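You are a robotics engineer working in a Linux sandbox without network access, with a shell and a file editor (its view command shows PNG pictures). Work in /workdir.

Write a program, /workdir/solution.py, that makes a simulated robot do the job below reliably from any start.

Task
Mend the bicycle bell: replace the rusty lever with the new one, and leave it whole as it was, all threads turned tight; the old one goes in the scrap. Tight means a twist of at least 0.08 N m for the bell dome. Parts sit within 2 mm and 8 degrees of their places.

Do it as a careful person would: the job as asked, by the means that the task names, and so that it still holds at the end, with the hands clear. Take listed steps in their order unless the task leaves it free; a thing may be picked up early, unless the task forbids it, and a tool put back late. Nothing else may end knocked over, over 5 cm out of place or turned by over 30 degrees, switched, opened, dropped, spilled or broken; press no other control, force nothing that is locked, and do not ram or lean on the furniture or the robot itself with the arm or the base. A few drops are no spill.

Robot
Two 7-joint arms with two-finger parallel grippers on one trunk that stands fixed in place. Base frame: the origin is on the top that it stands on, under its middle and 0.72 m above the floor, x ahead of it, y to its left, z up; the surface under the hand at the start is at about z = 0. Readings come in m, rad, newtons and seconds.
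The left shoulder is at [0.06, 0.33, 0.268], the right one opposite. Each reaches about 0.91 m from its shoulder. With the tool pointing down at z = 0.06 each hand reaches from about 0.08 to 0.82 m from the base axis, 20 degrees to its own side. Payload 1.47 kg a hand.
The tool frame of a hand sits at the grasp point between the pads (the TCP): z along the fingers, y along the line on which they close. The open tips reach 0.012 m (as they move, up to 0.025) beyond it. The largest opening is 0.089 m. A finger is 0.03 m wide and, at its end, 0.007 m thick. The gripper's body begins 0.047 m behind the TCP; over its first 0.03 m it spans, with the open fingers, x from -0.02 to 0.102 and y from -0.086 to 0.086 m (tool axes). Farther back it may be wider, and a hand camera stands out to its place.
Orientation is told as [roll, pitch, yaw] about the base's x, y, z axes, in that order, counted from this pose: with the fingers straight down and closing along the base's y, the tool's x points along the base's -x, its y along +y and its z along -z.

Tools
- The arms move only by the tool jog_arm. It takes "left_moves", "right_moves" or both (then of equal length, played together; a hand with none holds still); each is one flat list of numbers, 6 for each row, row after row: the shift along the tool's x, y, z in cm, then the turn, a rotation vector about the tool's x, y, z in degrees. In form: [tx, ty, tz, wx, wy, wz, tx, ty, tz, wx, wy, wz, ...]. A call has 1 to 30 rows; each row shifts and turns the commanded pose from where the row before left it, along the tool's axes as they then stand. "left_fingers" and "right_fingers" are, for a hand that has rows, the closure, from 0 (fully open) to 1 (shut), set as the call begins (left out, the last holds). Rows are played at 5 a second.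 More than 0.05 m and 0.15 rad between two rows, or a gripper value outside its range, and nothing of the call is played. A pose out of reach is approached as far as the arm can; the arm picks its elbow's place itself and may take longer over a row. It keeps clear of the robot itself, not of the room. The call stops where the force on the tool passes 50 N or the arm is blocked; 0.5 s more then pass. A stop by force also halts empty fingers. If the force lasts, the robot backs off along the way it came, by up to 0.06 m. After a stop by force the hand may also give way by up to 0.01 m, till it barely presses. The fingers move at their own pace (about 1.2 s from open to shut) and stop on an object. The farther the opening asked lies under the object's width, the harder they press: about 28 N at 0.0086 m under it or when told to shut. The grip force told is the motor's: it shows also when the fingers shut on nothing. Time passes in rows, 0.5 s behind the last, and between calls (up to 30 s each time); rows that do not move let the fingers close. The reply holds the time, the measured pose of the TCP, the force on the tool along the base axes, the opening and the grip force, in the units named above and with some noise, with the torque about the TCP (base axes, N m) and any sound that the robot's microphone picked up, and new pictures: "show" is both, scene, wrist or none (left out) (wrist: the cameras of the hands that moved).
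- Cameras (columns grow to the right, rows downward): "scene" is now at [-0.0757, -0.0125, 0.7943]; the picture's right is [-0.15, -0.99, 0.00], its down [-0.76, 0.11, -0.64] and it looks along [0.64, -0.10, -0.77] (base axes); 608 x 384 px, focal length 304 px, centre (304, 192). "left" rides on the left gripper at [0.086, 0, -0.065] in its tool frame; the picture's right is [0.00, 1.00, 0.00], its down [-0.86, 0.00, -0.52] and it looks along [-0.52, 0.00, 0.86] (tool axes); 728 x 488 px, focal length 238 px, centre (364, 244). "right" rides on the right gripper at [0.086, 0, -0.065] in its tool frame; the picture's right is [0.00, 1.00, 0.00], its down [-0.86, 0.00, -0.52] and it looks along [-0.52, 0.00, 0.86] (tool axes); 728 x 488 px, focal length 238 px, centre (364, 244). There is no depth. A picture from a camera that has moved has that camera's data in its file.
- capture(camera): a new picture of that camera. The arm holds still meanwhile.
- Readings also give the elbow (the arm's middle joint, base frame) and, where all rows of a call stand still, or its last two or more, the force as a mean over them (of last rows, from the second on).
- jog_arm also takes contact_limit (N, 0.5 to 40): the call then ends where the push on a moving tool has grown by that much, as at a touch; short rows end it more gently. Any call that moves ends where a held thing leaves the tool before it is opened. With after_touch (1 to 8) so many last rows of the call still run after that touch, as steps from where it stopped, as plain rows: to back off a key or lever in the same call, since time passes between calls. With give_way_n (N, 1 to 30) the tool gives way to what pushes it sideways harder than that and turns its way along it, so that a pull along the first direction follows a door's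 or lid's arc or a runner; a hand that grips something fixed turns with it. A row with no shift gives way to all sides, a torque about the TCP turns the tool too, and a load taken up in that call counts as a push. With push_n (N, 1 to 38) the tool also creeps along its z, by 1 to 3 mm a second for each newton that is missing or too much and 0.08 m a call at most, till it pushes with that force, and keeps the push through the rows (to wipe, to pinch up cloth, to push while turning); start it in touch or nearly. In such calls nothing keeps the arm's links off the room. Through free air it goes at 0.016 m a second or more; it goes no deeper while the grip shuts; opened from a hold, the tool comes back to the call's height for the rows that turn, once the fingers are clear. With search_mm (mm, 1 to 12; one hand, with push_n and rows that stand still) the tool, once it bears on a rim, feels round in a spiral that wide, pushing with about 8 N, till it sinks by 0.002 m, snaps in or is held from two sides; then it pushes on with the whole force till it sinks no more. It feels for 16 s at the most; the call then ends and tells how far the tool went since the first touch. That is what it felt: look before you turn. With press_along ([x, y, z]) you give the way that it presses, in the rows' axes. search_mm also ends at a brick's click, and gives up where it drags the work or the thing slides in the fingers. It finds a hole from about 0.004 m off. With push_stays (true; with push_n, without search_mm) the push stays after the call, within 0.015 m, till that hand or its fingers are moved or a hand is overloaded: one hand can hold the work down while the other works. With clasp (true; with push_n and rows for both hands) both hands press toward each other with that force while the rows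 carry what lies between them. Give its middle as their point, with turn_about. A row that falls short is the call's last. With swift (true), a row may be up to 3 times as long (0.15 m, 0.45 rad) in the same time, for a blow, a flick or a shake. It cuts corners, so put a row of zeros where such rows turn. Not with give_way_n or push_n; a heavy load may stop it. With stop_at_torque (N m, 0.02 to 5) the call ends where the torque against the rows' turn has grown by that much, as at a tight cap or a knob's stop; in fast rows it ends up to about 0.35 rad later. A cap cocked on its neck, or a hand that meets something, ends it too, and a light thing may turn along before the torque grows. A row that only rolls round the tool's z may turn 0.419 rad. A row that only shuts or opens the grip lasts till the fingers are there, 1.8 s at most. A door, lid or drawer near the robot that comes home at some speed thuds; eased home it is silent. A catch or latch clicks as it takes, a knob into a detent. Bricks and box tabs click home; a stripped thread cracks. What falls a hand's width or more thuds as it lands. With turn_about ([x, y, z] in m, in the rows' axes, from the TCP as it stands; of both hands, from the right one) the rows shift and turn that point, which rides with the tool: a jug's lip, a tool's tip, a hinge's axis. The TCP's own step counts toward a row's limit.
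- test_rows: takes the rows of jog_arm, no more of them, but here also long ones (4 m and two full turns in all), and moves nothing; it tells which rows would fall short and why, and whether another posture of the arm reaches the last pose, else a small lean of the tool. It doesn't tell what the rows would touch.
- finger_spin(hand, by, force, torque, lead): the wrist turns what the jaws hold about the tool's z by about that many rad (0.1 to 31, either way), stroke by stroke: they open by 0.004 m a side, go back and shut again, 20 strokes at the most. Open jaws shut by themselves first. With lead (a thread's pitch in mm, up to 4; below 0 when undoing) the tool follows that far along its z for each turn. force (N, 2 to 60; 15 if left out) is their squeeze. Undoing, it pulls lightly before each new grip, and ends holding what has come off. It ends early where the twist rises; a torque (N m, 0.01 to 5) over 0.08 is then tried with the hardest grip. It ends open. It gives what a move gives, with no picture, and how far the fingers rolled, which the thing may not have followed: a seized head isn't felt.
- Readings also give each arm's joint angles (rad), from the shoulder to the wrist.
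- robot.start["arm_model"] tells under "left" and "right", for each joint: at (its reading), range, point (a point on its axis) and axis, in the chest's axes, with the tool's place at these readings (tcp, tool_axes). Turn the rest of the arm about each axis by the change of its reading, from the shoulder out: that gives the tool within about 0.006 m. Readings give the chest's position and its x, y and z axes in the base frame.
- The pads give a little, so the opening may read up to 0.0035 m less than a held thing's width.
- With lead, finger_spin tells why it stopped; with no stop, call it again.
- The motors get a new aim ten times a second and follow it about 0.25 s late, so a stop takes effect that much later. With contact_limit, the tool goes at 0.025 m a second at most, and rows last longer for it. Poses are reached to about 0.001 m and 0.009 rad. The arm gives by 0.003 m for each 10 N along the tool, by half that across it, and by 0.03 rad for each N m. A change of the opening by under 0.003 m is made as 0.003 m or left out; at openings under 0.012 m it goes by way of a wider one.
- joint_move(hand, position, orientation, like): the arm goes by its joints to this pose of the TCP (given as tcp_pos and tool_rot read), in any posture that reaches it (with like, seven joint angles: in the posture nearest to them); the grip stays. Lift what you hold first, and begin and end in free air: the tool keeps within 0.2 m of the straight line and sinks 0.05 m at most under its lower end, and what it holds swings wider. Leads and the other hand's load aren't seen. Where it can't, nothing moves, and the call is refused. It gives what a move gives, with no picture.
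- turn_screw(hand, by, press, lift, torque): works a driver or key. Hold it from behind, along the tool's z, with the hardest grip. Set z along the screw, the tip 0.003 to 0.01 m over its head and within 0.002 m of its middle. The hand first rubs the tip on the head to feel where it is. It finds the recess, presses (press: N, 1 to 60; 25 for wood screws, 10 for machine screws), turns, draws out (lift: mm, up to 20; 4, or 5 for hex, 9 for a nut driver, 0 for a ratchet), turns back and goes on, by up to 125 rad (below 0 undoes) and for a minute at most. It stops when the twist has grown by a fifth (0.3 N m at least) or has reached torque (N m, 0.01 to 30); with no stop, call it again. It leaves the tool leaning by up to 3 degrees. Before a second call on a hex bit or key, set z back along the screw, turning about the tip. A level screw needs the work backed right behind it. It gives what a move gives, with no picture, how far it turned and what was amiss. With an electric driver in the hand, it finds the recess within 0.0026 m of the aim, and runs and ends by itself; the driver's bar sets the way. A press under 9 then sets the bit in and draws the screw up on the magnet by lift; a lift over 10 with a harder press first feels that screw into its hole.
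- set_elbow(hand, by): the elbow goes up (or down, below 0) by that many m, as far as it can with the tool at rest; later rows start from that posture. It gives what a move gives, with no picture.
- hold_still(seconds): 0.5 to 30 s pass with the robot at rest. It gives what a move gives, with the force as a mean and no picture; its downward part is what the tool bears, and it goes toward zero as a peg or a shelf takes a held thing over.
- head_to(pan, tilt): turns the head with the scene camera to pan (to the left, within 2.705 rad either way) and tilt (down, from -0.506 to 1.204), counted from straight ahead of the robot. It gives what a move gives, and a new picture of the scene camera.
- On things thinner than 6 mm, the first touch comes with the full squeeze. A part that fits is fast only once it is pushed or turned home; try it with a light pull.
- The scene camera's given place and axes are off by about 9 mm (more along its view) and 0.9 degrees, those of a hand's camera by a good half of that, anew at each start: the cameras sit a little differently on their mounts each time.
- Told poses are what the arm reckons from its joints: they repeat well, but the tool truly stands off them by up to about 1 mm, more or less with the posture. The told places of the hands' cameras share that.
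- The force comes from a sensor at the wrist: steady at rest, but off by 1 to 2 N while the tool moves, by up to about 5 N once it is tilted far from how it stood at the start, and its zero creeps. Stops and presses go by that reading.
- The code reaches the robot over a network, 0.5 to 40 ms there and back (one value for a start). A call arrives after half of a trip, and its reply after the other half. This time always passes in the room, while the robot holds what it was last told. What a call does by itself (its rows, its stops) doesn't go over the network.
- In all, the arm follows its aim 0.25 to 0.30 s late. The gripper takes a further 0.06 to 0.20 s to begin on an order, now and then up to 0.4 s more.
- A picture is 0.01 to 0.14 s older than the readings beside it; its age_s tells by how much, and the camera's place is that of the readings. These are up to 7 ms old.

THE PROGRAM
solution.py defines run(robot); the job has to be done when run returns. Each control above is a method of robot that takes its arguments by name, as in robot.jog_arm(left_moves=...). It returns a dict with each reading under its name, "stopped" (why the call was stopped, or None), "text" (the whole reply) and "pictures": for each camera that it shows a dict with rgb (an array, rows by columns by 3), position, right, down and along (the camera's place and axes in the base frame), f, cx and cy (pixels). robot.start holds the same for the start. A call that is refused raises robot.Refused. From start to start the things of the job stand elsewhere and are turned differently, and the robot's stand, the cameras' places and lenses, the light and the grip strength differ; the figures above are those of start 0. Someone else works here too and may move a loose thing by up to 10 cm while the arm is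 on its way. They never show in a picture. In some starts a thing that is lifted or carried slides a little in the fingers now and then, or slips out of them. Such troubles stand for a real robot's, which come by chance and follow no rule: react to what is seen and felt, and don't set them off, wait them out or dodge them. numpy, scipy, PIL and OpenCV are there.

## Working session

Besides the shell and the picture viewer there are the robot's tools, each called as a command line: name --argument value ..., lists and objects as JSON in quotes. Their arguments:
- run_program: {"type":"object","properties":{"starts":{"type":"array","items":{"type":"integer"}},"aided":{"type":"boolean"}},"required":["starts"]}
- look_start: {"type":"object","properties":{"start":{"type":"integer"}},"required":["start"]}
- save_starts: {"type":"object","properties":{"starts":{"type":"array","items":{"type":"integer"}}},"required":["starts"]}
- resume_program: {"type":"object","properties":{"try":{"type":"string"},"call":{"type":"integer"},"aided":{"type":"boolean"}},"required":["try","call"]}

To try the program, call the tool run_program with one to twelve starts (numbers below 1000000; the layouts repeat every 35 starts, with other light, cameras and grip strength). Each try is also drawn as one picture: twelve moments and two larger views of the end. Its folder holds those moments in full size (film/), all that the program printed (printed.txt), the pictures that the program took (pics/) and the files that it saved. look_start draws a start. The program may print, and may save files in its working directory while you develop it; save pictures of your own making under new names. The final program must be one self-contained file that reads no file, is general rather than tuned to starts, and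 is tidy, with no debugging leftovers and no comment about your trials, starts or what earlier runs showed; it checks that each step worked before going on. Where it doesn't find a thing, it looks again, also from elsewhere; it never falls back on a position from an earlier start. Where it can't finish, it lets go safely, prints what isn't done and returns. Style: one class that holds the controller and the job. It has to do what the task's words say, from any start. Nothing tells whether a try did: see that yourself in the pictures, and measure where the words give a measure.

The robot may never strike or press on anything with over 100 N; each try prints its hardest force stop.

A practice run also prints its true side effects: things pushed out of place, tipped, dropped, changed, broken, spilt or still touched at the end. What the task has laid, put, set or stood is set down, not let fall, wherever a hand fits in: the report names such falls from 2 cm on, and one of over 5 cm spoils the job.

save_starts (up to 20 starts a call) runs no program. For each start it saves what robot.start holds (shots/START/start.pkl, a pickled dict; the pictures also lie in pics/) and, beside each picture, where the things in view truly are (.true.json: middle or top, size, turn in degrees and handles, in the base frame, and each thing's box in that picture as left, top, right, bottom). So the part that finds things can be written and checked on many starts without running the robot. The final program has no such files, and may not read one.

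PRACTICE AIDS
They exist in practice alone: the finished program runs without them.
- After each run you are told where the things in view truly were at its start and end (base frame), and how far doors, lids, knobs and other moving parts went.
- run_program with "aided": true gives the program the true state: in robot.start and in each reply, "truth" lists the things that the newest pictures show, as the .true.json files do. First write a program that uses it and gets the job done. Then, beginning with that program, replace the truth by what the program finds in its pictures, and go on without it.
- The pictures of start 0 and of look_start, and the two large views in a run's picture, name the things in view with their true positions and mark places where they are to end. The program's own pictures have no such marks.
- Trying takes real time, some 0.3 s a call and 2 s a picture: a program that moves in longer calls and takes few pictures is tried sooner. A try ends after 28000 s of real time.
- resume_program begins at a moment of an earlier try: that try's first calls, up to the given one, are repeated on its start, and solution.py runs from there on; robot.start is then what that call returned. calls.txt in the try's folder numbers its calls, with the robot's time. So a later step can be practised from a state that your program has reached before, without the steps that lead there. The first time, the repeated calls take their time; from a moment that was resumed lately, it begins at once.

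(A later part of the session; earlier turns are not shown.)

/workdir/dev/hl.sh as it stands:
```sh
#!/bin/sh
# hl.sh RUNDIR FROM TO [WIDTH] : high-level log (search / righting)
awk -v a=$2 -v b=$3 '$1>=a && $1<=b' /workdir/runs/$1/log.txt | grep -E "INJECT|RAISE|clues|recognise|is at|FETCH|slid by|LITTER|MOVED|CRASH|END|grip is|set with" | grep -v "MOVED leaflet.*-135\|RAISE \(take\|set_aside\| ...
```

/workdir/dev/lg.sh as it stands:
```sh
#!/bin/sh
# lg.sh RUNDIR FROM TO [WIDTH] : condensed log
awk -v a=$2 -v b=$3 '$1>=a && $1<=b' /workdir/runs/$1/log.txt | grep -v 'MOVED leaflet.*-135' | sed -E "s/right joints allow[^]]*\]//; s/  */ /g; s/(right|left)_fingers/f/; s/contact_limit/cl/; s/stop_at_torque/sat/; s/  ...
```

```bash
cd /workdir && sed -n 470,930p src/d_job.py
```

```text
        targets = [(grip, self.seats[name] @ grip.tool) for grip in fitting_grips(name)]
        grips = [grip for grip, target in targets if arm_points(shoulder, target) is not None
                 and spare < to_polar(shoulder, target)[3] < 2 * np.pi - spare]
        if not grips:
            raise RuntimeError(f"the seat of the {name} is out of reach")
        return grips

    def has_missed(self, target):
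        ways = [difference(target, miss) for miss in self.misses]
        return any(np.linalg.norm(way[:3]) < 3 * MM and np.linalg.norm(way[3:]) < 10 * DEG for way in ways)

    def pinches_more(self, name, grip, target):
        """Whether the fingers would meet some other thing as they shut on a part."""
        points = np.concatenate([hand_points(opening) for opening in np.arange(grip.least, grip.opening, 0.01)])
        return any(gap(apply(target, points), *body, MM) < 0 for body in self.bodies(name))

    def close_on(self, name, grip):
        """Moves in over a part and grips it."""
        target = self.places[name] @ grip.tool
        self.slide(target @ shift(z=-0.03), opening=grip.opening)
        if not self.slide(target, 5 * MM, contact_limit=4) or difference(self.tool(), target)[2] < 1.5 * MM:
            before = self.force()
            self.stay(opening=grip.shut)
            if self.holds(grip) and (name in self.seated or np.linalg.norm(self.force() - before) < 8):
                return
        self.misses.append(target)
        raise RuntimeError(f"the fingers did not get hold of the {name}")

    def take_up(self, name, grip):
        """Notes the gripped part as the load, centred between the fingers."""
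        self.load, self.grip = name, grip
        self.held = inverse(self.tool()) @ self.places.pop(name)
        self.held[1, 3] = inverse(grip.tool)[1, 3]
        self.seated.discard(name)

    def pick(self, name, grips, turns=(np.eye(4),)):
        """Picks a loose part up with the first grip that gets at it, turned by one of the turns. Tells if one does."""
        for spin, grip in product(turns, grips):
            target = self.places[name] @ spin @ grip.tool
            if self.has_missed(target) or self.pinches_more(name, grip, target):
                continue
            if self.go(target @ BACK, grip.opening, target, name):
                self.places[name] = self.places[name] @ spin
                if not self.confirm(name):
                    raise RuntimeError(f"the {name} is not where it was")
                self.close_on(name, grip)
                self.take_up(name, grip)
                self.misses.append(target)              # till the part has come away
                if self.slide(self.tool() @ BACK, 5 * MM, contact_limit=10):
                    raise RuntimeError(f"the {name} does not come away")
                self.misses.pop()
                return True
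        return False

    def pick_loose(self, name):
        return self.pick(name, loose_grips(name, self.places[name]))

    def reach_seat(self, name):
        """Brings the open fingers over a part in the bell and measures how that is turned. Returns the grip."""
        for grip in sorted(self.good_grips(name), key=lambda grip: self.has_missed(self.places[name] @ grip.tool)):
            if self.go(shift(z=HOVER) @ self.places[name] @ grip.tool, grip.opening):
                if not self.confirm(name):
                    raise RuntimeError(f"the {name} is not seen in the bell")
                return grip
        raise RuntimeError(f"the hand does not get at the {name}")

    def lift_out(self, name):
        grip = self.reach_seat(name)
        self.close_on(name, grip)
        if name == "dome":
            self.unscrew(grip)
        self.take_up(name, grip)
        if self.rise(LIFT, 5 * MM, contact_limit=10):
            raise RuntimeError(f"the {name} does not come off")

    def drags(self, name):
        """Tool poses that press on a part, each with a shift into the open for which the hand has room."""
        middle = middle_of(SHAPES[name], self.places[name])[:2, 3]
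        ring = np.abs(np.linalg.norm(CELLS - middle, axis=-1) - 0.05) < CELL / 2
        roomiest = CELLS[ring][np.argsort(-self.room()[ring])[:12:3]]
        ways = [shift(*end - middle) for end in ([self.places["tray"][:2, 3]] if self.in_tray(name) else roomiest)]
        for target in presses(name, self.places[name]):
            if not self.has_missed(target) and self.clear([target], 0.0, True, name):
                free = [way for way in ways if self.clear(line(target, way @ target, 0.01), 0.0, True, name)]
                yield from ((target, way) for way in free[:1])

    def drag(self, name):
        """Presses the shut fingers on a part and draws it a little into the open. Tells whether they get at it."""
        for target, way in self.drags(name):
            if self.go(target @ BACK, 0.0, target, name):
                self.misses.append(target)
                idle = max(float(self.force()[2]), 0)      # what a leaning hand reads in free air
                press = {"push_n": idle + 3, "press_along": (-target[2, :3]).tolist()}
                self.slide(shift(z=3 * MM) @ target, 5 * MM, contact_limit=2)
                self.stay(8, **press)
                self.slide(way @ self.tool(), 3 * MM, **press)
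                self.slide(self.tool() @ BACK)
                if not self.confirm(name):
                    self.lost[name] = way @ self.lost[name]
                return True
        return False

    def fetch(self, name):
        """Moves a part that lies awkwardly to a handy spot, and as far upright as one grip allows.

        Where grips have failed, every third try is to drag it first.
        """
        tries = sum(distance(miss, self.places[name]) < 0.06 for miss in self.misses)
        means = (self.drag, self.pick_loose) if tries % 3 == 2 else (self.pick_loose, self.drag)
        if not any(move(name) for move in means):
            self.call_other_hand()
            if not any(move(name) for move in means):
                raise RuntimeError(f"neither hand gets at the {name}")
        if self.load:
            self.lay_down()
        if self.hand != self.main_hand:
            self.use(self.main_hand)

    def take(self, name):
        """Gets a part into the main hand, with a grip that fits it into the bell."""
        tilt = 0.0
        for _ in range(8):
            self.find_lost()
            if name in self.seated:
                self.lift_out(name)
                return
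            before, tilt = tilt, tilt_of(self.places[name])
            if tilt < 8 * DEG and self.pick(name, self.good_grips(name), spins(name)):
                return
            if min(tilt, abs(tilt - before)) < 8 * DEG:
                self.shun(self.places[name])
            self.fetch(name)
        raise RuntimeError(f"the {name} cannot be got into the hand as is needed")

    # ------------------------------------------------------------ putting down

    def let_go(self, place):
        """Opens the fingers, notes where the load stays, and draws the hand back."""
        name, self.load = self.load, None
        self.places[name] = place
        self.stay(opening=self.grip.opening)
        self.rise(0.01, 5 * MM)
        self.rise(HOVER - 0.01)

    def leave_on(self, level):
        """Lets go of the load where it touches a level. It counts as lost unless it is seen to stand right there."""
        name, place = self.load, self.tool() @ self.held
        upright = tilt_of(place) < 30 * DEG
        self.let_go(shift(*place[:2, 3], level) @ turn(z=yaw_of(place)) if upright else place)
        if not (upright and self.confirm(name) and distance(self.places[name], place) < 5 * MM):
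            self.lose(name)

    def resting(self, spot, twist, *lean):
        """The tool pose with this twist and lean that rests the load on a spot."""
        tool, solids = from_polar(self.shoulders[self.hand], *self.polar(spot)[:2], 0, twist, *lean), SHAPES[self.load]
        lowest = min(bottom_of(solids, tool @ self.held), apply(tool, hand_points(self.grip.width))[:, 2].min())
        return pose(spot[:3, 3] - [*middle_of(solids, tool @ self.held)[:2, 3], lowest]) @ tool

    def twists(self, across=False):
        """Twists of the hand, all round or only those at which it pitches across the arm's plane; the nearest first."""
        now = self.polar(self.tool())[3]
        twists = [90 * DEG, 270 * DEG] if across else (now + np.arange(8) * 45 * DEG) % (2 * np.pi)
        return sorted(twists, key=lambda twist: abs(twist - now))

    def is_cramped(self, spot):
        """Whether the main arm could not work over a spot, for want of reach or of room."""
        arm = arm_points(self.shoulders[self.main_hand], spot @ shift(z=0.02) @ DOWN)
        return arm is None or any(gap(arm, *body) < ARM_ROOM + 2 * MM for body in self.bodies())

    def shun(self, spot):
        self.bare[np.linalg.norm(CELLS - spot[:2, 3], axis=-1) < 0.02] = False

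    def room(self):
        """For each cell, how far the bare table goes round it."""
        return cv2.distanceTransform(self.bare.astype(np.uint8), cv2.DIST_L2, 5) * CELL

    def free_spots(self):
        """Places on the bare table with room around them, the handiest first."""
        spots = CELLS[::2, ::2][self.room()[::2, ::2] > 0.06]
        for name, place in self.places.items():
            spots = spots[np.linalg.norm(spots - place[:2, 3], axis=1) > (0.14 if name == "tray" else 0.085)]
        cost = np.linalg.norm(spots - self.places["stand"][:2, 3], axis=1)
        for hand in HANDS:
            radius = np.linalg.norm(spots - self.shoulders[hand][:2], axis=1)
            cost += 3 * np.abs(radius - np.clip(radius, 0.28, 0.62 if hand in (self.hand, self.main_hand) else None))
        return sorted((shift(*spot, self.level) for spot in spots[np.argsort(cost)[:480:3]]), key=self.is_cramped)[:80]

    def reach_spot(self):
        """Brings the load over a free spot, as upright as may be and handy for the next grip. Returns spot and pose.

        The hand leans far only across the arm's plane, where the wrist has the most room.
        """
        best, good = setting_pitch(self.load, self.held, self.grip.width)[0], self.good_grips(self.load)[0].tool
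        for pitch, spot in product((best, 0.8 * best, 0.5 * best, 0.0), self.free_spots()):
            across = abs(pitch) > 20 * DEG or tilt_of(DOWN @ turn(y=pitch) @ self.held) > 20 * DEG
            for twist in self.twists(across):
                target = self.resting(spot, twist, 0, pitch)
                handy = 40 * DEG < to_polar(self.shoulders[self.main_hand], target @ self.held @ good)[3] < 320 * DEG
                way = self.tipping(target)
                roomy = not way.any() or self.clear([shift(z=7 * MM) @ pose(way) @ target], self.width())
                if (handy or across) and roomy and self.go(shift(z=LIFT) @ target, goal=target):
                    return spot, target
        raise RuntimeError(f"there is no free spot for the {self.load}")

    def tipping(self, tool):
        """The level shift that tips the load over from a tool pose; nil unless it is the dome and leans far."""
        place = tool @ self.held
        if self.load == "dome" and 35 * DEG < tilt_of(place) < 85 * DEG:
            return place[:3, 2] * [-0.06, -0.06, 0] / np.sin(tilt_of(place))
        return np.zeros(3)

    def tip_over(self):
        """Presses the rim of the leaning dome on the table and draws it along, which turns it between the fingers."""
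        start, way = self.tool(), self.tipping(self.tool())
        for _ in range(6):
            if way.any() and self.tool()[2, 3] > start[2, 3] - 5 * MM:
                self.slide(pose(way / 6) @ self.tool(), 1 * MM, push_n=9, press_along=(-start[2, :3]).tolist())

    def lay_down(self):
        """Sets the load down on the table."""
        spot, target = self.reach_spot()
        for _ in range(4):
            view = self.look()
            if not self.has_slid(view):
                if not is_littered(view, spot, [self.carried()]):
                    break
                self.shun(spot)
            spot, target = self.reach_spot()
        self.touch_down(target, 5 * MM, 6 * MM)
        self.tip_over()
        self.leave_on(self.level)

    # ------------------------------------------------------------ the thread

    def wind_back(self, grip, angle):
        """Lets go of the dome and turns the hand to the start of a stroke."""
        start = self.seats["dome"] @ turn(z=angle) @ grip.tool
        self.spin(wrap(yaw_of(start) - yaw_of(self.tool())), opening=grip.opening)
        if np.linalg.norm(difference(self.tool(), start)[:3]) > 0.7 * MM:
            self.slide(start)

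    def stroke(self, grip, angle, step=22.5 * DEG, **options):
        """Grips the dome and turns it. Tells whether the robot stopped on the way."""
        stopped = self.spin(angle, step, opening=grip.shut, **options)
        if not self.holds(grip):
            raise RuntimeError("the fingers do not hold the dome")
        return stopped

    def unscrew(self, grip):
        """Turns the dome stroke by stroke till a light pull lifts it. If it has caught, it is run in a little first.

        The strokes are counted, so that it can end turned as it was.
        """
        for count in range(40):
            self.wind_back(grip, -STROKE)
            self.stroke(grip, 2 * STROKE)
            if abs(self.torque()) > CAUGHT:
                self.wind_back(grip, STROKE)
                self.stroke(grip, -STROKE, 7.5 * DEG, stop_at_torque=0.06)
            elif not self.rise(4 * MM, 1.1 * MM, contact_limit=2.5):
                self.places["dome"] = self.tool() @ inverse(grip.tool) @ turn(z=(2 * count + 1) * STROKE + RESERVE)
                return
        raise RuntimeError("the dome does not come off")

    def screw_on(self, grip):
        """Turns the dome down its thread till it is tight."""
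        for count in range(30):
            self.wind_back(grip, STROKE)
            press = {} if count else {"push_n": 3}
            if self.stroke(grip, -2 * STROKE, 7.5 * DEG, stop_at_torque=0.06, **press) and self.tighten(grip):
                return
        raise RuntimeError("the dome does not get tight")

    def tighten(self, grip):
        """Turns the dome on in small steps till the torque is well over what is asked. Tells whether it got there."""
        self.wind_back(grip, STROKE)
        rest = [self.torque()]
        for _ in range(2):
            self.stay()
            rest.append(self.torque())
        torques = [0.0]
        for _ in range(25):
            self.stroke(grip, -2 * DEG, 2 * DEG)
            torques.append(self.torque() - np.mean(rest))
            if np.mean(torques[-2:]) > TIGHT:
                return True
        return False

    # ------------------------------------------------------------ the steps of the job

    def set_aside(self, name):
        """Takes a part out of the bell and stands it on the table."""
        if not self.stands(name):
            self.take(name)
            self.lay_down()
        if not self.stands(name):
            raise RuntimeError(f"the {name} does not stand where it was put")

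    def reach_tray(self):
        """Brings the load over the tray, leaning out if that is far. Returns the pose that rests it there."""
        spot = self.places["tray"] @ shift(z=TRAY_FLOOR)
        pitch = setting_pitch(self.load, self.held, self.grip.width)[0]
        for lean, extra, twist in product((0, 15, 25, 35, 45), (pitch, 0.0), self.twists()):
            target = self.resting(spot, twist, *outward(lean * DEG, twist) + [0, extra])
            if self.go(shift(z=HOVER) @ target, goal=target):
                return target
        raise RuntimeError("the hand does not reach the tray")

    def scrap(self, name):
        """Sets a part down in the tray. If it has fallen in, it is set down anew, as far as the fingers get at it."""
        for drags_left in (2, 1, 0):
            if name in self.seated or self.pick_loose(name) or not self.in_tray(name):
                break
            if not (drags_left and self.drag(name)):
                return
            self.find_lost()
        if not self.load:
            self.take(name)
        target, before = self.reach_tray(), self.places["tray"]
        if not self.confirm("tray"):
            raise RuntimeError("the tray is not where it was")
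        self.touch_down(pose(self.places["tray"][:3, 3] - before[:3, 3]) @ target, 6 * MM, 6 * MM)
        self.rise(1.5 * MM)
        self.leave_on(self.level + TRAY_FLOOR)
        self.find_lost()
        if not self.in_tray(name):
            raise RuntimeError(f"the {name} is not in the tray")

    def slip_on(self, name, seat):
        """Lowers the load over its pin till it sits."""
        target = seat @ inverse(self.held)
        down = (inverse(target)[:3, :3] @ [0, 0, -1]).tolist()
        self.slide(shift(z=PARTS[name].pin + 5 * MM) @ target, 5 * MM)
        self.slide(shift(z=-1 * MM) @ target, 1 * MM, contact_limit=1.5)
        for feel, slack in ((False, 1.3 * MM), (False, 2.5 * MM), (True, 1.3 * MM), (False, 2.5 * MM)):
            height = self.tool()[2, 3] - target[2, 3]
            if feel and height > PARTS[name].pin - 3 * MM:
                self.stay(5, push_n=5, search_mm=3, press_along=down)
            else:
                self.stay(min(8 + int(max(height, 0) / 1.3 / MM), 30), push_n=4, give_way_n=1, press_along=down)
            slack = 4 * MM if name == "dome" else slack
            if self.tool()[2, 3] - target[2, 3] > slack and self.has_slid(self.look()):
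                target = seat @ inverse(self.held)
            if self.carried()[1][2, 3] - seat[2, 3] < slack:
                if distance(self.carried()[1], seat) < 4 * MM:
                    return
                break
        raise RuntimeError(f"the {name} does not go onto its pin")

    def bring_in(self, name):
        """Takes a part and lowers it into its seat, where it stays in the fingers."""
        self.take(name)
        self.measure_load(self.look())
        if not self.go(shift(z=LIFT) @ self.seats[name] @ inverse(self.held)):
            raise RuntimeError(f"the hand does not get the {name} to the bell")
        view = self.look()
        self.measure_load(view)
        self.slip_on(name, self.measure_seat(name, view))

    def leave_in_seat(self, name):
        self.seated.add(name)
        self.let_go(self.seats[name])
        if not self.confirm(name):
            raise RuntimeError(f"the {name} is not seen in its seat")

    def install(self, name):
        """Puts a part on its pin, unless it is all the way down on that already."""
        if name not in self.seated or self.places[name][2, 3] > self.seats[name][2, 3] + MM:
            self.bring_in(name)
            self.leave_in_seat(name)

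    def straighten(self, name):
        """Checks how a part in the bell is turned, and turns it to its place if it is off."""
        self.install(name)
        for _ in range(3):
            grip = self.reach_seat(name)
            if abs(difference(self.seats[name], self.places[name])[5]) < 3 * DEG:
                return
            self.close_on(name, grip)
            self.take_up(name, grip)
            self.jog(self.rows(line(self.tool(), self.seats[name] @ inverse(self.held), 1 * MM, 0.03)))
            self.leave_in_seat(name)
        raise RuntimeError(f"the {name} does not stay straight")

    def screw_down(self, name):
        """Checks the works, puts the dome on, turns it tight, and feels that it sits as low as it did at first."""
        self.set_aside(name)
        self.straighten("new lever")
        self.straighten("striker")
        self.bring_in(name)
        self.load, self.places[name] = None, self.seats[name]
        self.seated.add(name)
        self.screw_on(self.grip)
        self.stay(opening=self.grip.opening)
        self.rise(HOVER)
        if self.feel_dome() > 1.3 * MM:
            raise RuntimeError("the dome sits too high")

    # ------------------------------------------------------------ the job, and its mishaps

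    def withdraw(self):
        """Draws the hand up out of what it was doing. Tells whether it was held back."""
        if not self.load:
            self.stay(opening=min(self.width() + PLAY, WIDEST))
        height = np.clip(self.level + 0.16 - self.tool()[2, 3], 0, LIFT if self.load else HOVER)
        return self.rise(height, 5 * MM, contact_limit=10)

    def recover(self, name):
        """Empties the hand after a mishap with a part, and stops trusting in where that is."""
        if not self.load:
            self.lose(name)
        if self.withdraw() and self.load:
            self.let_go(self.tool() @ self.held)
            self.lose(name)
        if self.load:
            self.lay_down()
        if "stand" in self.places:
            self.use(self.main_hand)

    def persist(self, step, *names):
        """Does a step, after each mishap anew. Tells whether it worked in the end."""
        for attempt in range(ATTEMPTS):
            try:
                if attempt:
                    self.recover(names[0])
                if step != self.survey:
                    self.find_lost()
                step(*names)
                return True
            except Exception as mishap:
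                print(f"Mishap: {mishap}.")
        return False

    def give_up(self):
        """Sets down what the hand holds, right where it is, and takes the hand away."""
        try:
            if self.load:
                self.touch_down(shift(z=self.level - bottom_of(*self.carried())) @ self.tool(), 6 * MM, 6 * MM)
                self.let_go(self.tool() @ self.held)
            self.withdraw()
        except (RuntimeError, self.robot.Refused) as mishap:
            print(f"Mishap: {mishap}.")

    def mend(self):
        steps = [("find the bell, the {} and the {}", self.survey, "tray", "new lever"),
                 *(("take the {} off", self.set_aside, name) for name in ("dome", "striker", "gear")),
                 ("put the {} in the scrap", self.scrap, "rusty lever"),
                 *(("fit the {}", self.install, name) for name in ("new lever", "gear", "striker")),
                 ("screw the {} on tight", self.screw_down, "dome"),
                 ("set the {} straight", self.straighten, "new lever")]
        for index, (_, step, *names) in enumerate(steps):
            if not self.persist(step, *names):
                self.give_up()
                print("Not done:", "; ".join(text.format(*names) for text, _, *names in steps[index:]))
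                return
        self.rise(0.1)
        print("The bell is mended and the rusty lever is in the scrap.")


def run(robot):
    BellMender(robot).mend()
```

```bash
cd /workdir && grep -n "force\|blocked" runs/093_start1214/log.txt | head -20 | cut -c1-220; echo; sh dev/hl.sh 093_start1214 0 2000 | head -40
```

```text
44 clues tray 0.95(291 -559 -0 y90 t0) 0.11(220 -435 -0 y150 t0) TRUE [0.29,-0.56,0.012] y-90 t0
44 clues new lever 0.79(211 -115 -0 y-140 t0) 0.37(386 -694 -0 y-160 t0) 0.28(168 -694 -0 y-160 t0) TRUE [0.21,-0.127,0.007] y-32 t0
93 MOVED bell dome [0.28,-0,0.086] -88 0 -> [0.28,-0.299,0.09] -88 0
147 INJECT rusty lever (308 -543 101 y104 t0)
148 MOVED rusty lever [0,-0.536,0.109] -146 1 -> [0.285,-0.579,0.015] 13 91
150 RAISE reach_tray the rusty lever slipped out of the fingers
172 clues rusty lever 0.44(265 -584 7 y180 t16) 0.10(567 -50 12 y60 t34) TRUE [0.285,-0.58,0.015] y11 t90
187 recognise [22,23,24,25] 0.94 (295 -584 8 y-168 t90)
187 is at (295 -584 8 y-168 t90) tilt 90 mid (286 -582 15 y0 t0) False TRUE [0.285,-0.58,0.015] y11 t90
220 recognise [28,29,30,31] 0.90 (301 -559 8 y-166 t90)
220 is at (301 -559 8 y-166 t90) tilt 90 mid (291 -559 15 y0 t0) False TRUE [0.29,-0.555,0.015] y13 t90
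232 INJECT new lever (265 -233 99 y179 t0)
233 MOVED new lever [0.256,-0.24,0.107] -70 1 -> [0.21,-0.286,0.027] -178 72
234 MOVED new lever [0.21,-0.286,0.027] -178 72 -> [0.182,-0.303,0.007] -174 0
258 clues new lever 0.58(190 -305 -0 y90 t0) 0.34(255 -696 4 y-150 t90) 0.29(159 -688 13 y-168 t90) TRUE [0.182,-0.303,0.007] y-174 t0
275 recognise [38,39,40,41] 0.95 (185 -313 -0 y75 t0)
275 is at (185 -313 -0 y75 t0) tilt 0 mid (180 -303 6 y0 t0) False TRUE [0.182,-0.303,0.007] y-174 t0
275 FETCH new lever
282 RAISE close_on the fingers did not get hold of the new lever
304 recognise [43,44,45,46] 0.90 (185 -313 -0 y75 t0)
304 is at (185 -313 -0 y75 t0) tilt 0 mid (180 -303 6 y0 t0) False TRUE [0.182,-0.303,0.007] y-174 t0
304 FETCH new lever
329 recognise [47,48,49,50] 0.87 (185 -313 -0 y75 t0)
329 is at (185 -313 -0 y75 t0) tilt 0 mid (180 -303 6 y0 t0) False TRUE [0.182,-0.303,0.007] y-174 t0
329 FETCH new lever
355 recognise [51,52,53,54] 0.89 (185 -313 -0 y75 t0)
355 is at (185 -313 -0 y75 t0) tilt 0 mid (180 -303 6 y0 t0) False TRUE [0.182,-0.303,0.007] y-174 t0
355 FETCH new lever
380 recognise [55,56,57,58] 0.90 (185 -313 -0 y75 t0)
380 is at (185 -313 -0 y75 t0) tilt 0 mid (180 -303 6 y0 t0) False TRUE [0.182,-0.303,0.007] y-174 t0
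380 FETCH new lever
405 recognise [59,60,61,62] 0.88 (185 -313 -0 y75 t0)
405 is at (185 -313 -0 y75 t0) tilt 0 mid (180 -303 6 y0 t0) False TRUE [0.182,-0.303,0.007] y-174 t0
405 FETCH new lever
430 recognise [63,64,65,66] 0.90 (185 -313 -0 y75 t0)
430 is at (185 -313 -0 y75 t0) tilt 0 mid (180 -303 6 y0 t0) False TRUE [0.182,-0.303,0.007] y-174 t0
430 FETCH new lever
455 recognise [67,68,69,70] 0.93 (185 -313 -0 y75 t0)
455 is at (185 -313 -0 y75 t0) tilt 0 mid (180 -303 6 y0 t0) False TRUE [0.182,-0.303,0.007] y-174 t0
455 FETCH new lever
```

```bash
cd /workdir && grep -n "force\|blocked" runs/093_start1252/log.txt | head -20 | cut -c1-220; echo; sh dev/hl.sh 093_start1252 0 2000 | head -40
```

```text
41 clues tray 0.94(615 320 -0 y50 t0) 0.24(597 236 -0 y100 t0) 0.04(484 282 -0 y160 t0) TRUE [0.615,0.318,0.012] y45 t0
41 clues new lever 0.77(547 -72 -0 y10 t0) 0.45(593 -80 -0 y150 t0) 0.27(777 350 -0 y-30 t0) TRUE [0.551,-0.063,0.007] y119 t0
88 MOVED bell dome [0.438,0.127,0.086] 46 0 -> [0.438,0.127,0.09] 46 0
91 INJECT dome (438 128 110 y-60 t0)
92 MOVED bell dome [0.439,0.128,0.125] 46 0 -> [0.336,-0.026,0.033] 86 40
92 MOVED rusty lever [0.454,0.104,0.073] 45 0 -> [0.454,0.105,0.073] 55 0
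93 MOVED bell dome [0.336,-0.026,0.033] 86 40 -> [0.168,-0.106,0.013] 82 0
94 RAISE reach_spot the dome slipped out of the fingers
114 clues dome 0.74(170 -102 -0 y0 t0) 0.24(609 332 -0 y0 t0) TRUE [0.17,-0.107,0.013] y87 t0
131 recognise [13,14,15,16] 0.92 (170 -106 -0 y-2 t0)
131 is at (170 -106 -0 y-66 t0) tilt 0 mid (170 -106 12 y0 t0) False TRUE [0.17,-0.107,0.013] y87 t0
136 MOVED leaflet [0.212,0.237,0.133] 43 0 -> [0.217,0.233,0.133] 45 0
143 INJECT striker (400 1 78 y29 t0)
144 MOVED striker [0,0.001,0.088] 29 0 -> [0.395,-0.026,0.01] 172 177
146 RAISE reach_spot the striker slipped out of the fingers
167 recognise [18,19,20,21] 0.86 (395 -26 18 y170 t0)
167 is at (395 -26 18 y170 t0) tilt 180 mid (395 -26 8 y0 t0) False TRUE [0.395,-0.027,0.009] y171 t180
167 FETCH striker
180 slid by [-0 -0 0 -0 4 -0] TRUE [0.196,-0.021,0.064] y-160 t93
186 MOVED striker [0.198,-0.022,0.028] -160 93 -> [0.169,-0.037,0.01] 24 36
205 recognise [25,26,27,28] 0.72 (174 -34 1 y-156 t35)
205 is at (174 -34 1 y-156 t35) tilt 36 mid (166 -38 14 y0 t0) False TRUE [0.169,-0.037,0.01] y24 t36
205 FETCH striker
271 MOVED leaflet [0.217,0.233,0.133] 45 0 -> [0.219,0.231,0.133] 45 0
279 FETCH new lever
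373 INJECT striker (425 50 100 y-75 t0)
374 MOVED striker [0.425,0.048,0.11] 105 1 -> [0.472,0.095,0.011] -119 158
375 MOVED striker [0.472,0.095,0.011] -119 158 -> [0.474,0.094,0.009] -115 180
396 clues striker 0.59(474 92 18 y60 t0) 0.30(533 -256 2 y0 t38) 0.22(574 -221 18 y120 t0) TRUE [0.474,0.094,0.009] y-115 t180
411 recognise [62,63,64,65] 0.84 (474 94 18 y65 t0)
411 is at (474 94 18 y65 t0) tilt 180 mid (474 94 8 y0 t0) False TRUE [0.474,0.094,0.009] y-115 t180
411 FETCH striker
437 MOVED striker [0.474,0.094,0.009] -115 180 -> [0.476,0,0.009] -117 180
444 FETCH striker
470 MOVED striker [0.476,0,0.009] -117 180 -> [0.495,0.122,0.009] -140 180
492 recognise [76,77,78,79] 0.73 (494 123 18 y39 t0)
492 is at (494 123 18 y39 t0) tilt 180 mid (494 123 8 y0 t0) False TRUE [0.495,0.122,0.009] y-140 t180
492 FETCH striker
499 MOVED striker [0.495,0.122,0.009] -140 180 -> [0.496,0.121,0.009] -141 176
500 MOVED striker [0.496,0.121,0.009] -141 176 -> [0.514,0.101,0.009] -141 48
```

```bash
cd /workdir && sh dev/lg.sh 093_start1214 275 330 200; grep -i "force\|stop" runs/093_start1214/printed.txt | head -5; ls runs/093_start1214 | grep -v pkl
```

```text
 275 423.5 look v41
 275 423.5 recognise [38, 39, 40, 41] 0.95 (185.6 -313.7 -0.6 y75.4 t0.0)
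 275 423.5 is at (185.6 -313.7 -0.6 y75.4 t0.0) tilt 0 mid (180.9 -303.6 6.4 y0.0 t0.0) False TRUE [0.182, -0.303, 0.007] y-174.0 t0
 275 423.5 -> inspect True
 275 423.5 -> search True
 275 423.5 INSTALL new lever
 275 423.5 TAKE new lever
 275 423.5 PICK new lever
 275 423.5 -> pick False
 275 423.5 FETCH new lever
 275 423.5 PICK new lever
 276 436.1 . r 1 {f: 0.8} (272.7 -273.2 139.6 y59.6 t0.2) F [0.2 0.2 0.] Tz 0.0 w18.1 
 278 439.1 . r 11 {f: 0.8} (200.1 -255.5 69.5 y75.5 t29.9) F [0. 0.5 0.7] Tz 0.04 w18.1 
 279 440.6 . r set_e 0 {by: 0.3} (201.0 -255.4 69.6 y75.6 t29.9) F [-0.2 0.5 0.7] Tz 0.06 w18.1 
 279 440.6 CONFIRM new lever
 280 440.6 look v42
 280 440.6 fit new lever v42 share 0.97 (185.7 -313.9 -0.6 y75.4 t0.0) moved [-0.2 -0.1 0.0 0.0 0.0 -0.0] TRUE [0.182, -0.303, 0.007] y-174.0 t0
 280 440.6 fit new lever v42 share 0.97 (185.7 -313.9 -0.6 y75.4 t0.0) moved [-0.2 -0.1 0.0 0.0 0.0 -0.0] TRUE [0.182, -0.303, 0.007] y-174.0 t0
 280 440.6 -> confirm True
 280 440.6 CLOSE_ON new lever
 281 441.7 . r 1 {f: 0.8} (198.8 -262.2 56.5 y75.5 t30.0) F [-0.2 0.7 0.9] Tz 0.07 w18.1 
 282 443.8 . r 7 {cl: 4} (196.5 -274.5 34.3 y75.5 t29.9) F [-0.7 0.5 1.2] Tz 0.07 w17.7 STOP 7  
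 282 443.8 RAISE close_on the fingers did not get hold of the new lever
 282 443.8 RAISE pick the fingers did not get hold of the new lever
 282 443.8 RAISE fetch the fingers did not get hold of the new lever
 282 443.8 RAISE take the fingers did not get hold of the new lever
 282 443.8 RAISE install the fingers did not get hold of the new lever
 282 443.8 RECOVER new lever
 283 445.0 . r 1 {f: 0.68} (196.5 -273.8 34.9 y75.4 t29.9) F [-3.3 2.5 3.] Tz 0.16 w28.3 
 284 448.0 . r 12 {cl: 10} (195.9 -274.5 94.0 y75.5 t29.9) F [-0.2 0.4 0.7] Tz 0.05 w28.9 
 284 448.0 USE right
 285 450.4 . r 9 (194.3 -273.7 359.7 y75.5 t29.8) F [-0.2 0.4 0.6] Tz 0.04 w28.9 
 286 452.0 . r joint 0 (307.9 -295.7 360.0 y52.7 t0.2) F [0.3 0.1 0.3] Tz 0.02 w28.9 
 286 452.0 SEARCH new lever
 286 452.0 INSPECT new lever
 287 453.8 . r 1 {f: 0.0} (307.8 -295.9 359.9 y52.8 t0.1) F [0. 0.2 0.3] Tz 0.02 w88.7 
 289 456.6 . r 11 {f: 0.0} (278.3 -302.3 138.6 y52.3 t0.1) F [0.1 0.2 0.1] Tz 0.01 w88.7 
 290 456.6 look v43
 292 459.2 . r 9 {f: 0.0} (278.2 -302.4 138.8 y104.0 t0.3) F [0.2 0.2 0.1] Tz 0.0 w88.7 
 293 461.4 . r 8 {f: 0.0} (278.7 -301.9 79.8 y142.4 t0.2) F [0. 0.1 0.4] Tz 0.02 w88.7 
 294 461.4 look v44
 296 463.9 . r 9 {f: 0.0} (278.4 -301.6 139.3 y-173.0 t0.2) F [0.2 0.2 0.2] Tz 0.01 w88.7 
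 297 466.1 . r 8 {f: 0.0} (278.8 -302.2 139.4 y-127.9 t0.2) F [0. 0.1 0.3] Tz 0.01 w88.7 
 298 467.2 . r set_e 0 {by: 0.3} (278.8 -302.0 139.2 y-127.7 t0.3) F [0.1 0. 0.4] Tz 0.01 w88.7 
 299 467.2 look v45
 301 469.8 . r 9 {f: 0.0} (278.9 -302.1 139.5 y-76.4 t0.3) F [0.1 0.2 0.2] Tz 0.01 w88.7 
 302 470.9 . r set_e 0 {by: 0.3} (279.0 -302.2 139.3 y-76.6 t0.2) F [0.1 0.2 0.1] Tz 0.0 w88.7 
 303 473.1 . r 8 {f: 0.0} (277.2 -302.4 79.6 y-37.3 t0.1) F [0. 0.2 0.2] Tz 0.01 w88.7 
 304 473.1 look v46
 304 473.1 recognise [43, 44, 45, 46] 0.90 (185.3 -313.8 -0.6 y75.4 t0.0)
 304 473.1 is at (185.3 -313.8 -0.6 y75.4 t0.0) tilt 0 mid (180.6 -303.8 6.4 y0.0 t0.0) False TRUE [0.182, -0.303, 0.007] y-174.0 t0
 304 473.1 -> inspect True
 304 473.1 -> search True
 304 473.1 INSTALL new lever
 304 473.1 TAKE new lever
 304 473.1 PICK new lever
 304 473.1 -> pick False
 304 473.1 FETCH new lever
 304 473.1 PICK new lever
 305 486.3 . r 1 {f: 0.8} (279.5 -299.5 80.9 y-37.0 t0.5) F [-0.7 7.2 2.] Tz 0.49 w55.3 
 307 487.4 . r 11 {f: 0.8} (279.5 -299.4 81.0 y-36.9 t0.2) F [2.8 3.1 0.3] Tz -0.35 w55.3 stops so far: 1, the hardest at 54 N STOP 2 : F passed its limit at 54 N (the readings are from after the stop
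 307 487.4 RAISE pick the hand did not get to where it was sent
 307 487.4 RAISE fetch the hand did not get to where it was sent
 307 487.4 RAISE take the hand did not get to where it was sent
 307 487.4 RAISE install the hand did not get to where it was sent
 307 487.4 RECOVER new lever
 308 489.4 . r 1 {f: 0.26} (279.6 -299.4 80.7 y-36.7 t0.2) F [0.1 0.2 0.2] Tz 0.01 w65.9 stops so far: 1, the hardest at 54 N 
 309 492.4 . r 12 {cl: 10} (279.1 -299.7 141.3 y-37.2 t0.2) F [0.1 0.3 0.1] Tz 0.01 w65.9 stops so far: 1, the hardest at 54 N 
 309 492.4 USE right
 310 494.6 . r 8 (279.4 -299.6 359.7 y-37.1 t0.2) F [0.1 0.1 0.2] Tz 0.01 w65.9 stops so far: 1, the hardest at 54 N 
 311 500.2 . r joint 0 (308.0 -295.7 360.4 y53.0 t0.3) F [-0.1 0.1 0.1] Tz 0.01 w65.9 stops so far: 1, the hardest at 54 N 
 311 500.2 SEARCH new lever
 311 500.2 INSPECT new lever
 312 501.4 . r 1 {f: 0.0} (308.0 -295.7 360.4 y53.0 t0.3) F [-0.1 0.1 0.1] Tz 0.01 w88.7 stops so far: 1, the hardest at 54 N 
 314 504.2 . r 11 {f: 0.0} (277.5 -301.1 139.0 y52.5 t0.4) F [0. 0.2 0.2] Tz 0.01 w88.7 stops so far: 1, the hardest at 54 N 
 315 504.2 look v47
 317 506.8 . r 9 {f: 0.0} (278.3 -301.5 139.3 y103.7 t0.4) F [0.1 0.1 0.2] Tz 0.01 w88.7 stops so far: 1, the hardest at 54 N 
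 318 509.0 . r 8 {f: 0.0} (278.7 -301.7 79.7 y142.2 t0.3) F [0. -0.1 0.4] Tz 0.01 w88.7 stops so far: 1, the hardest at 54 N 
 319 509.0 look v48
 321 511.6 . r 9 {f: 0.0} (278.2 -301.9 138.8 y-172.5 t0.3) F [0.2 0.3 0.1] Tz 0.01 w88.7 stops so far: 1, the hardest at 54 N 
 322 513.7 . r 8 {f: 0.0} (278.5 -301.8 139.8 y-127.8 t0.2) F [0.1 0.3 0.1] Tz 0.0 w88.7 stops so far: 1, the hardest at 54 N 
 323 514.8 . r set_e 0 {by: 0.3} (278.4 -301.8 139.5 y-127.9 t0.3) F [0. 0.1 0.1] Tz 0.01 w88.7 stops so far: 1, the hardest at 54 N 
 324 514.8 look v49
 326 517.4 . r 9 {f: 0.0} (278.8 -301.8 139.8 y-75.9 t0.1) F [0.2 0.2 0.3] Tz 0.01 w88.7 stops so far: 1, the hardest at 54 N 
 327 518.5 . r set_e 0 {by: 0.3} (278.6 -301.8 139.6 y-76.1 t0.1) F [0.1 0.1 0.] Tz 0.0 w88.7 stops so far: 1, the hardest at 54 N 
 328 520.9 . r 9 {f: 0.0} (278.7 -302.3 79.3 y-37.9 t0.3) F [0.3 0.2 0.1] Tz 0.01 w88.7 stops so far: 1, the hardest at 54 N 
 329 520.9 look v50
 329 520.9 recognise [47, 48, 49, 50] 0.87 (185.4 -313.8 -0.6 y75.4 t0.0)
 329 520.9 is at (185.4 -313.8 -0.6 y75.4 t0.0) tilt 0 mid (180.6 -303.8 6.4 y0.0 t0.0) False TRUE [0.182, -0.303, 0.007] y-174.0 t0
 329 520.9 -> inspect True
 329 520.9 -> search True
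 329 520.9 INSTALL new lever
 329 520.9 TAKE new lever
 329 520.9 PICK new lever
 329 520.9 -> pick False
 329 520.9 FETCH new lever
 329 520.9 PICK new lever
 330 535.8 . r 1 {f: 0.8} (280.1 -300.2 80.4 y-37.5 t0.5) F [6.5 9.8 0.] Tz -0.41 w55.3 stops so far: 1, the hardest at 54 N 
calls.txt
film
film.png
log.txt
pics
printed.txt
solution.py
v000.jpg
v001.jpg
v002.jpg
v003.jpg
v004.jpg
v005.jpg
v006.jpg
v007.jpg
v008.jpg
v009.jpg
v010.jpg
v011.jpg
v012.jpg
v013.jpg
v014.jpg
v015.jpg
v016.jpg
v017.jpg
v018.jpg
v019.jpg
v020.jpg
v021.jpg
v022.jpg
v023.jpg
v024.jpg
v025.jpg
v026.jpg
v027.jpg
v028.jpg
v029.jpg
v030.jpg
v031.jpg
v032.jpg
v033.jpg
v034.jpg
v035.jpg
v036.jpg
v037.jpg
v038.jpg
v039.jpg
v040.jpg
v041.jpg
v042.jpg
v043.jpg
v044.jpg
v045.jpg
v046.jpg
v047.jpg
v048.jpg
v049.jpg
v050.jpg
v051.jpg
v052.jpg
v053.jpg
v054.jpg
v055.jpg
v056.jpg
v057.jpg
v058.jpg
v059.jpg
v060.jpg
v061.jpg
v062.jpg
v063.jpg
v064.jpg
v065.jpg
v066.jpg
v067.jpg
v068.jpg
v069.jpg
v070.jpg
v071.jpg
v072.jpg
v073.jpg
v074.jpg
v075.jpg
v076.jpg
v077.jpg
v078.jpg
v079.jpg
v080.jpg
v081.jpg
v082.jpg
v083.jpg
v084.jpg
v085.jpg
v086.jpg
v087.jpg
v088.jpg
v089.jpg
v090.jpg
v091.jpg
v092.jpg
v093.jpg
v094.jpg
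```

```bash
cd /workdir && grep -n "STOP\|stopped" runs/093_start1252/log.txt | grep -v "contact_limit\|stop_at_torque" | head -20 | cut -c1-260; echo; grep -n "50\b.*N\|passed" runs/093_start1252/log.txt | head -5 | cut -c1-260; cat runs/093_start1252/printed.txt | head -20
```

```text
1039: 499  817.5        . l jog_a 8 {'push_n': 3} (495.2 124.0 43.2 y29.9 t0.1) F [0.1 0.1 1.5] Tz -0.01 w5.3 el 9 stops so far: 1, the hardest at 50 N stopped in row 5 (left hand): F passed its limit at 50 N (the readings are from after the stop); the command

120:  89  150.7   LAY_DOWN
208: 150  238.7   INSPECT striker
1039: 499  817.5        . l jog_a 8 {'push_n': 3} (495.2 124.0 43.2 y29.9 t0.1) F [0.1 0.1 1.5] Tz -0.01 w5.3 el 9 stops so far: 1, the hardest at 50 N stopped in row 5 (left hand): F passed its limit at 50 N (the readings are from after the stop); the command
1041: 500  821.5        . l jog_a 17 {'push_n': 3} (529.7 90.9 32.2 y29.9 t0.1) F [-0.3 -0.3  0.4] Tz 0.0 w6.1 el 9 stops so far: 1, the hardest at 50 N 
1043: 501  822.6        . l jog_a 3  (530.0 91.2 77.4 y29.8 t0.1) F [-0.4 -0.3 -0.2] Tz -0.02 w6.1 el 8 stops so far: 1, the hardest at 50 N 
INJECT dome
Mishap: the dome slipped out of the fingers.
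INJECT striker
Mishap: the striker slipped out of the fingers.
INJECT striker
Mishap: the striker slipped out of the fingers.
The bell is mended and the rusty lever is in the scrap.
```

```bash
cd /workdir && sh dev/lg.sh 093_start1252 492 503 330; echo; sh dev/lg.sh 093_start1252 432 440 200 | grep -v "fit\|look"; sh dev/lg.sh 093_start1252 465 472 200 | grep -v "fit\|look"
```

```text
 492 797.4 look v79
 492 797.4 recognise [76, 77, 78, 79] 0.73 (494.9 123.6 18.0 y39.4 t0.0)
 492 797.4 is at (494.9 123.6 18.0 y39.4 t0.0) tilt 180 mid (494.9 123.6 8.8 y0.0 t0.0) False TRUE [0.495, 0.122, 0.009] y-140.0 t180
 492 797.4 -> inspect True
 492 797.4 -> search True
 492 797.4 FETCH striker
 492 797.4 DRAG striker
 493 804.2 . l 1 {f: 1.0} (500.7 60.4 79.8 y-76.6 t0.3) F [-0.2 -0.3 0.] Tz -0.01 w0.0 
 495 807.5 . l 13 {f: 1.0} (499.4 81.0 87.1 y-159.1 t0.3) F [-0.1 -0.3 -0.2] Tz -0.01 w0.0 
 496 810.6 . l 13 {f: 1.0} (497.4 103.8 87.7 y112.3 t0.4) F [-0.2 -0.3 0.2] Tz -0.01 w0.0 
 497 813.8 . l 13 {f: 1.0} (495.3 124.1 87.4 y30.3 t0.1) F [0. -0.2 -0.2] Tz -0.01 w0.0 
 498 816.1 . l 9 {cl: 2} (495.2 123.6 46.4 y29.9 t0.1) F [-0.2 -0.1 0.] Tz -0.01 w0.0 
 499 816.1 MOVED striker [0.495, 0.122, 0.009] -140.0 180 -> [0.496, 0.121, 0.009] -141.0 176
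 499 817.5 . l 8 {push_n: 3} (495.2 124.0 43.2 y29.9 t0.1) F [0.1 0.1 1.5] Tz -0.01 w5.3 stops so far: 1, the hardest at 50 N STOP 5 : F passed its limit at 50 N (the readings are from after the stop); the commanded pose is now the measured one 
 500 817.5 MOVED striker [0.496, 0.121, 0.009] -141.0 176 -> [0.514, 0.101, 0.009] -141.0 48
 500 821.5 . l 17 {push_n: 3} (529.7 90.9 32.2 y29.9 t0.1) F [-0.3 -0.3 0.4] Tz 0.0 w6.1 stops so far: 1, the hardest at 50 N 
 501 821.5 MOVED striker [0.514, 0.101, 0.009] -141.0 48 -> [0.514, 0.102, 0.005] -141.0 84
 501 822.6 . l 3 (530.0 91.2 77.4 y29.8 t0.1) F [-0.4 -0.3 -0.2] Tz -0.02 w6.1 stops so far: 1, the hardest at 50 N 
 501 822.6 CONFIRM striker
 502 822.6 look v80
 502 822.6 fit striker v80 share 0.23 (491.6 124.9 18.0 y40.2 t0.0) moved [1.6 3.1 0.0 0.0 0.0 -0.8] TRUE [0.514, 0.102, 0.005] y-141.0 t84
 502 822.6 fit striker v80 share 0.28 (489.8 124.2 18.0 y45.0 t0.0) moved [3.5 3.7 0.0 0.0 0.0 -5.6] TRUE [0.514, 0.102, 0.005] y-141.0 t84
 502 822.6 -> confirm False
 502 822.6 -> drag True
 502 822.6 SEARCH striker
 502 822.6 INSPECT striker
 503 824.8 . l 1 {f: 0.0} (530.3 91.0 77.4 y29.9 t0.1) F [-0.2 -0.2 -0.1] Tz -0.02 w88.9 stops so far: 1, the hardest at 50 N 

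 433 692.8 . r 12 {f: 1.0} (459.1 46.3 329.5 y-64.4 t13.0) F [0.2 0.1 0.7] Tz -0.01 w0.0 
 434 695.7 . r 12 {f: 1.0} (484.0 63.4 329.6 y-132.7 t26.8) F [0.8 -0.1 0.2] Tz 0.05 w0.0 
 435 698.7 . r 12 {f: 1.0} (492.0 67.8 81.7 y-149.9 t29.9) F [1.1 0.1 0.9] Tz 0.08 w0.0 
 436 701.0 . r 9 {cl: 2} (479.3 88.0 43.7 y-149.9 t29.8) F [1. 0.1 1.] Tz 0.09 w0.0 
 437 701.0 MOVED striker [0.474, 0.094, 0.009] -115.0 180 -> [0.476, 0.1, 0.009] -117.0 180
 437 703.1 . r 8 {push_n: 3.9} (479.2 87.2 39.3 y-149.9 t29.9) F [0.5 -0.7 3.7] Tz 0.07 w0.0 
 438 707.1 . r 17 {push_n: 3.9} (514.1 52.8 22.9 y-150.4 t29.9) F [1.2 -0.1 1.1] Tz 0.08 w0.0 
 439 708.2 . r 3 (525.6 33.0 61.1 y-150.4 t29.9) F [0.6 -0.2 0.8] Tz 0.06 w0.0 
 439 708.2 CONFIRM striker
 440 708.2 -> confirm True
 440 708.2 -> drag True
 440 708.2 USE left
 466 755.4 . r 12 {f: 1.0} (458.2 48.9 329.1 y-64.1 t12.9) F [-0.4 0.4 0.2] Tz 0.02 w0.0 
 467 758.3 . r 12 {f: 1.0} (483.5 67.0 330.4 y-132.9 t26.3) F [0.3 0. 0.2] Tz 0.02 w0.0 
 468 761.3 . r 12 {f: 1.0} (488.4 74.9 79.8 y-149.7 t30.3) F [0.5 -0.4 0.9] Tz 0.04 w0.0 
 469 763.6 . r 9 {cl: 2} (477.7 92.3 44.8 y-150.2 t30.3) F [1. 0.2 0.8] Tz 0.08 w0.0 
 470 763.6 MOVED striker [0.476, 0.1, 0.009] -117.0 180 -> [0.495, 0.122, 0.009] -140.0 180
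 470 765.8 . r 8 {push_n: 3.9} (478.2 91.5 37.4 y-150.2 t30.0) F [0.8 0.1 1.1] Tz 0.08 w0.0 
 471 769.5 . r 16 {push_n: 3.9} (504.4 52.3 22.9 y-150.2 t30.1) F [0. 0.7 2.3] Tz 0.06 w0.0 
 472 770.7 . r 3 (515.1 31.9 61.3 y-150.2 t30.1) F [0.6 0.1 0.7] Tz 0.06 w0.0 
 472 770.7 CONFIRM striker
```

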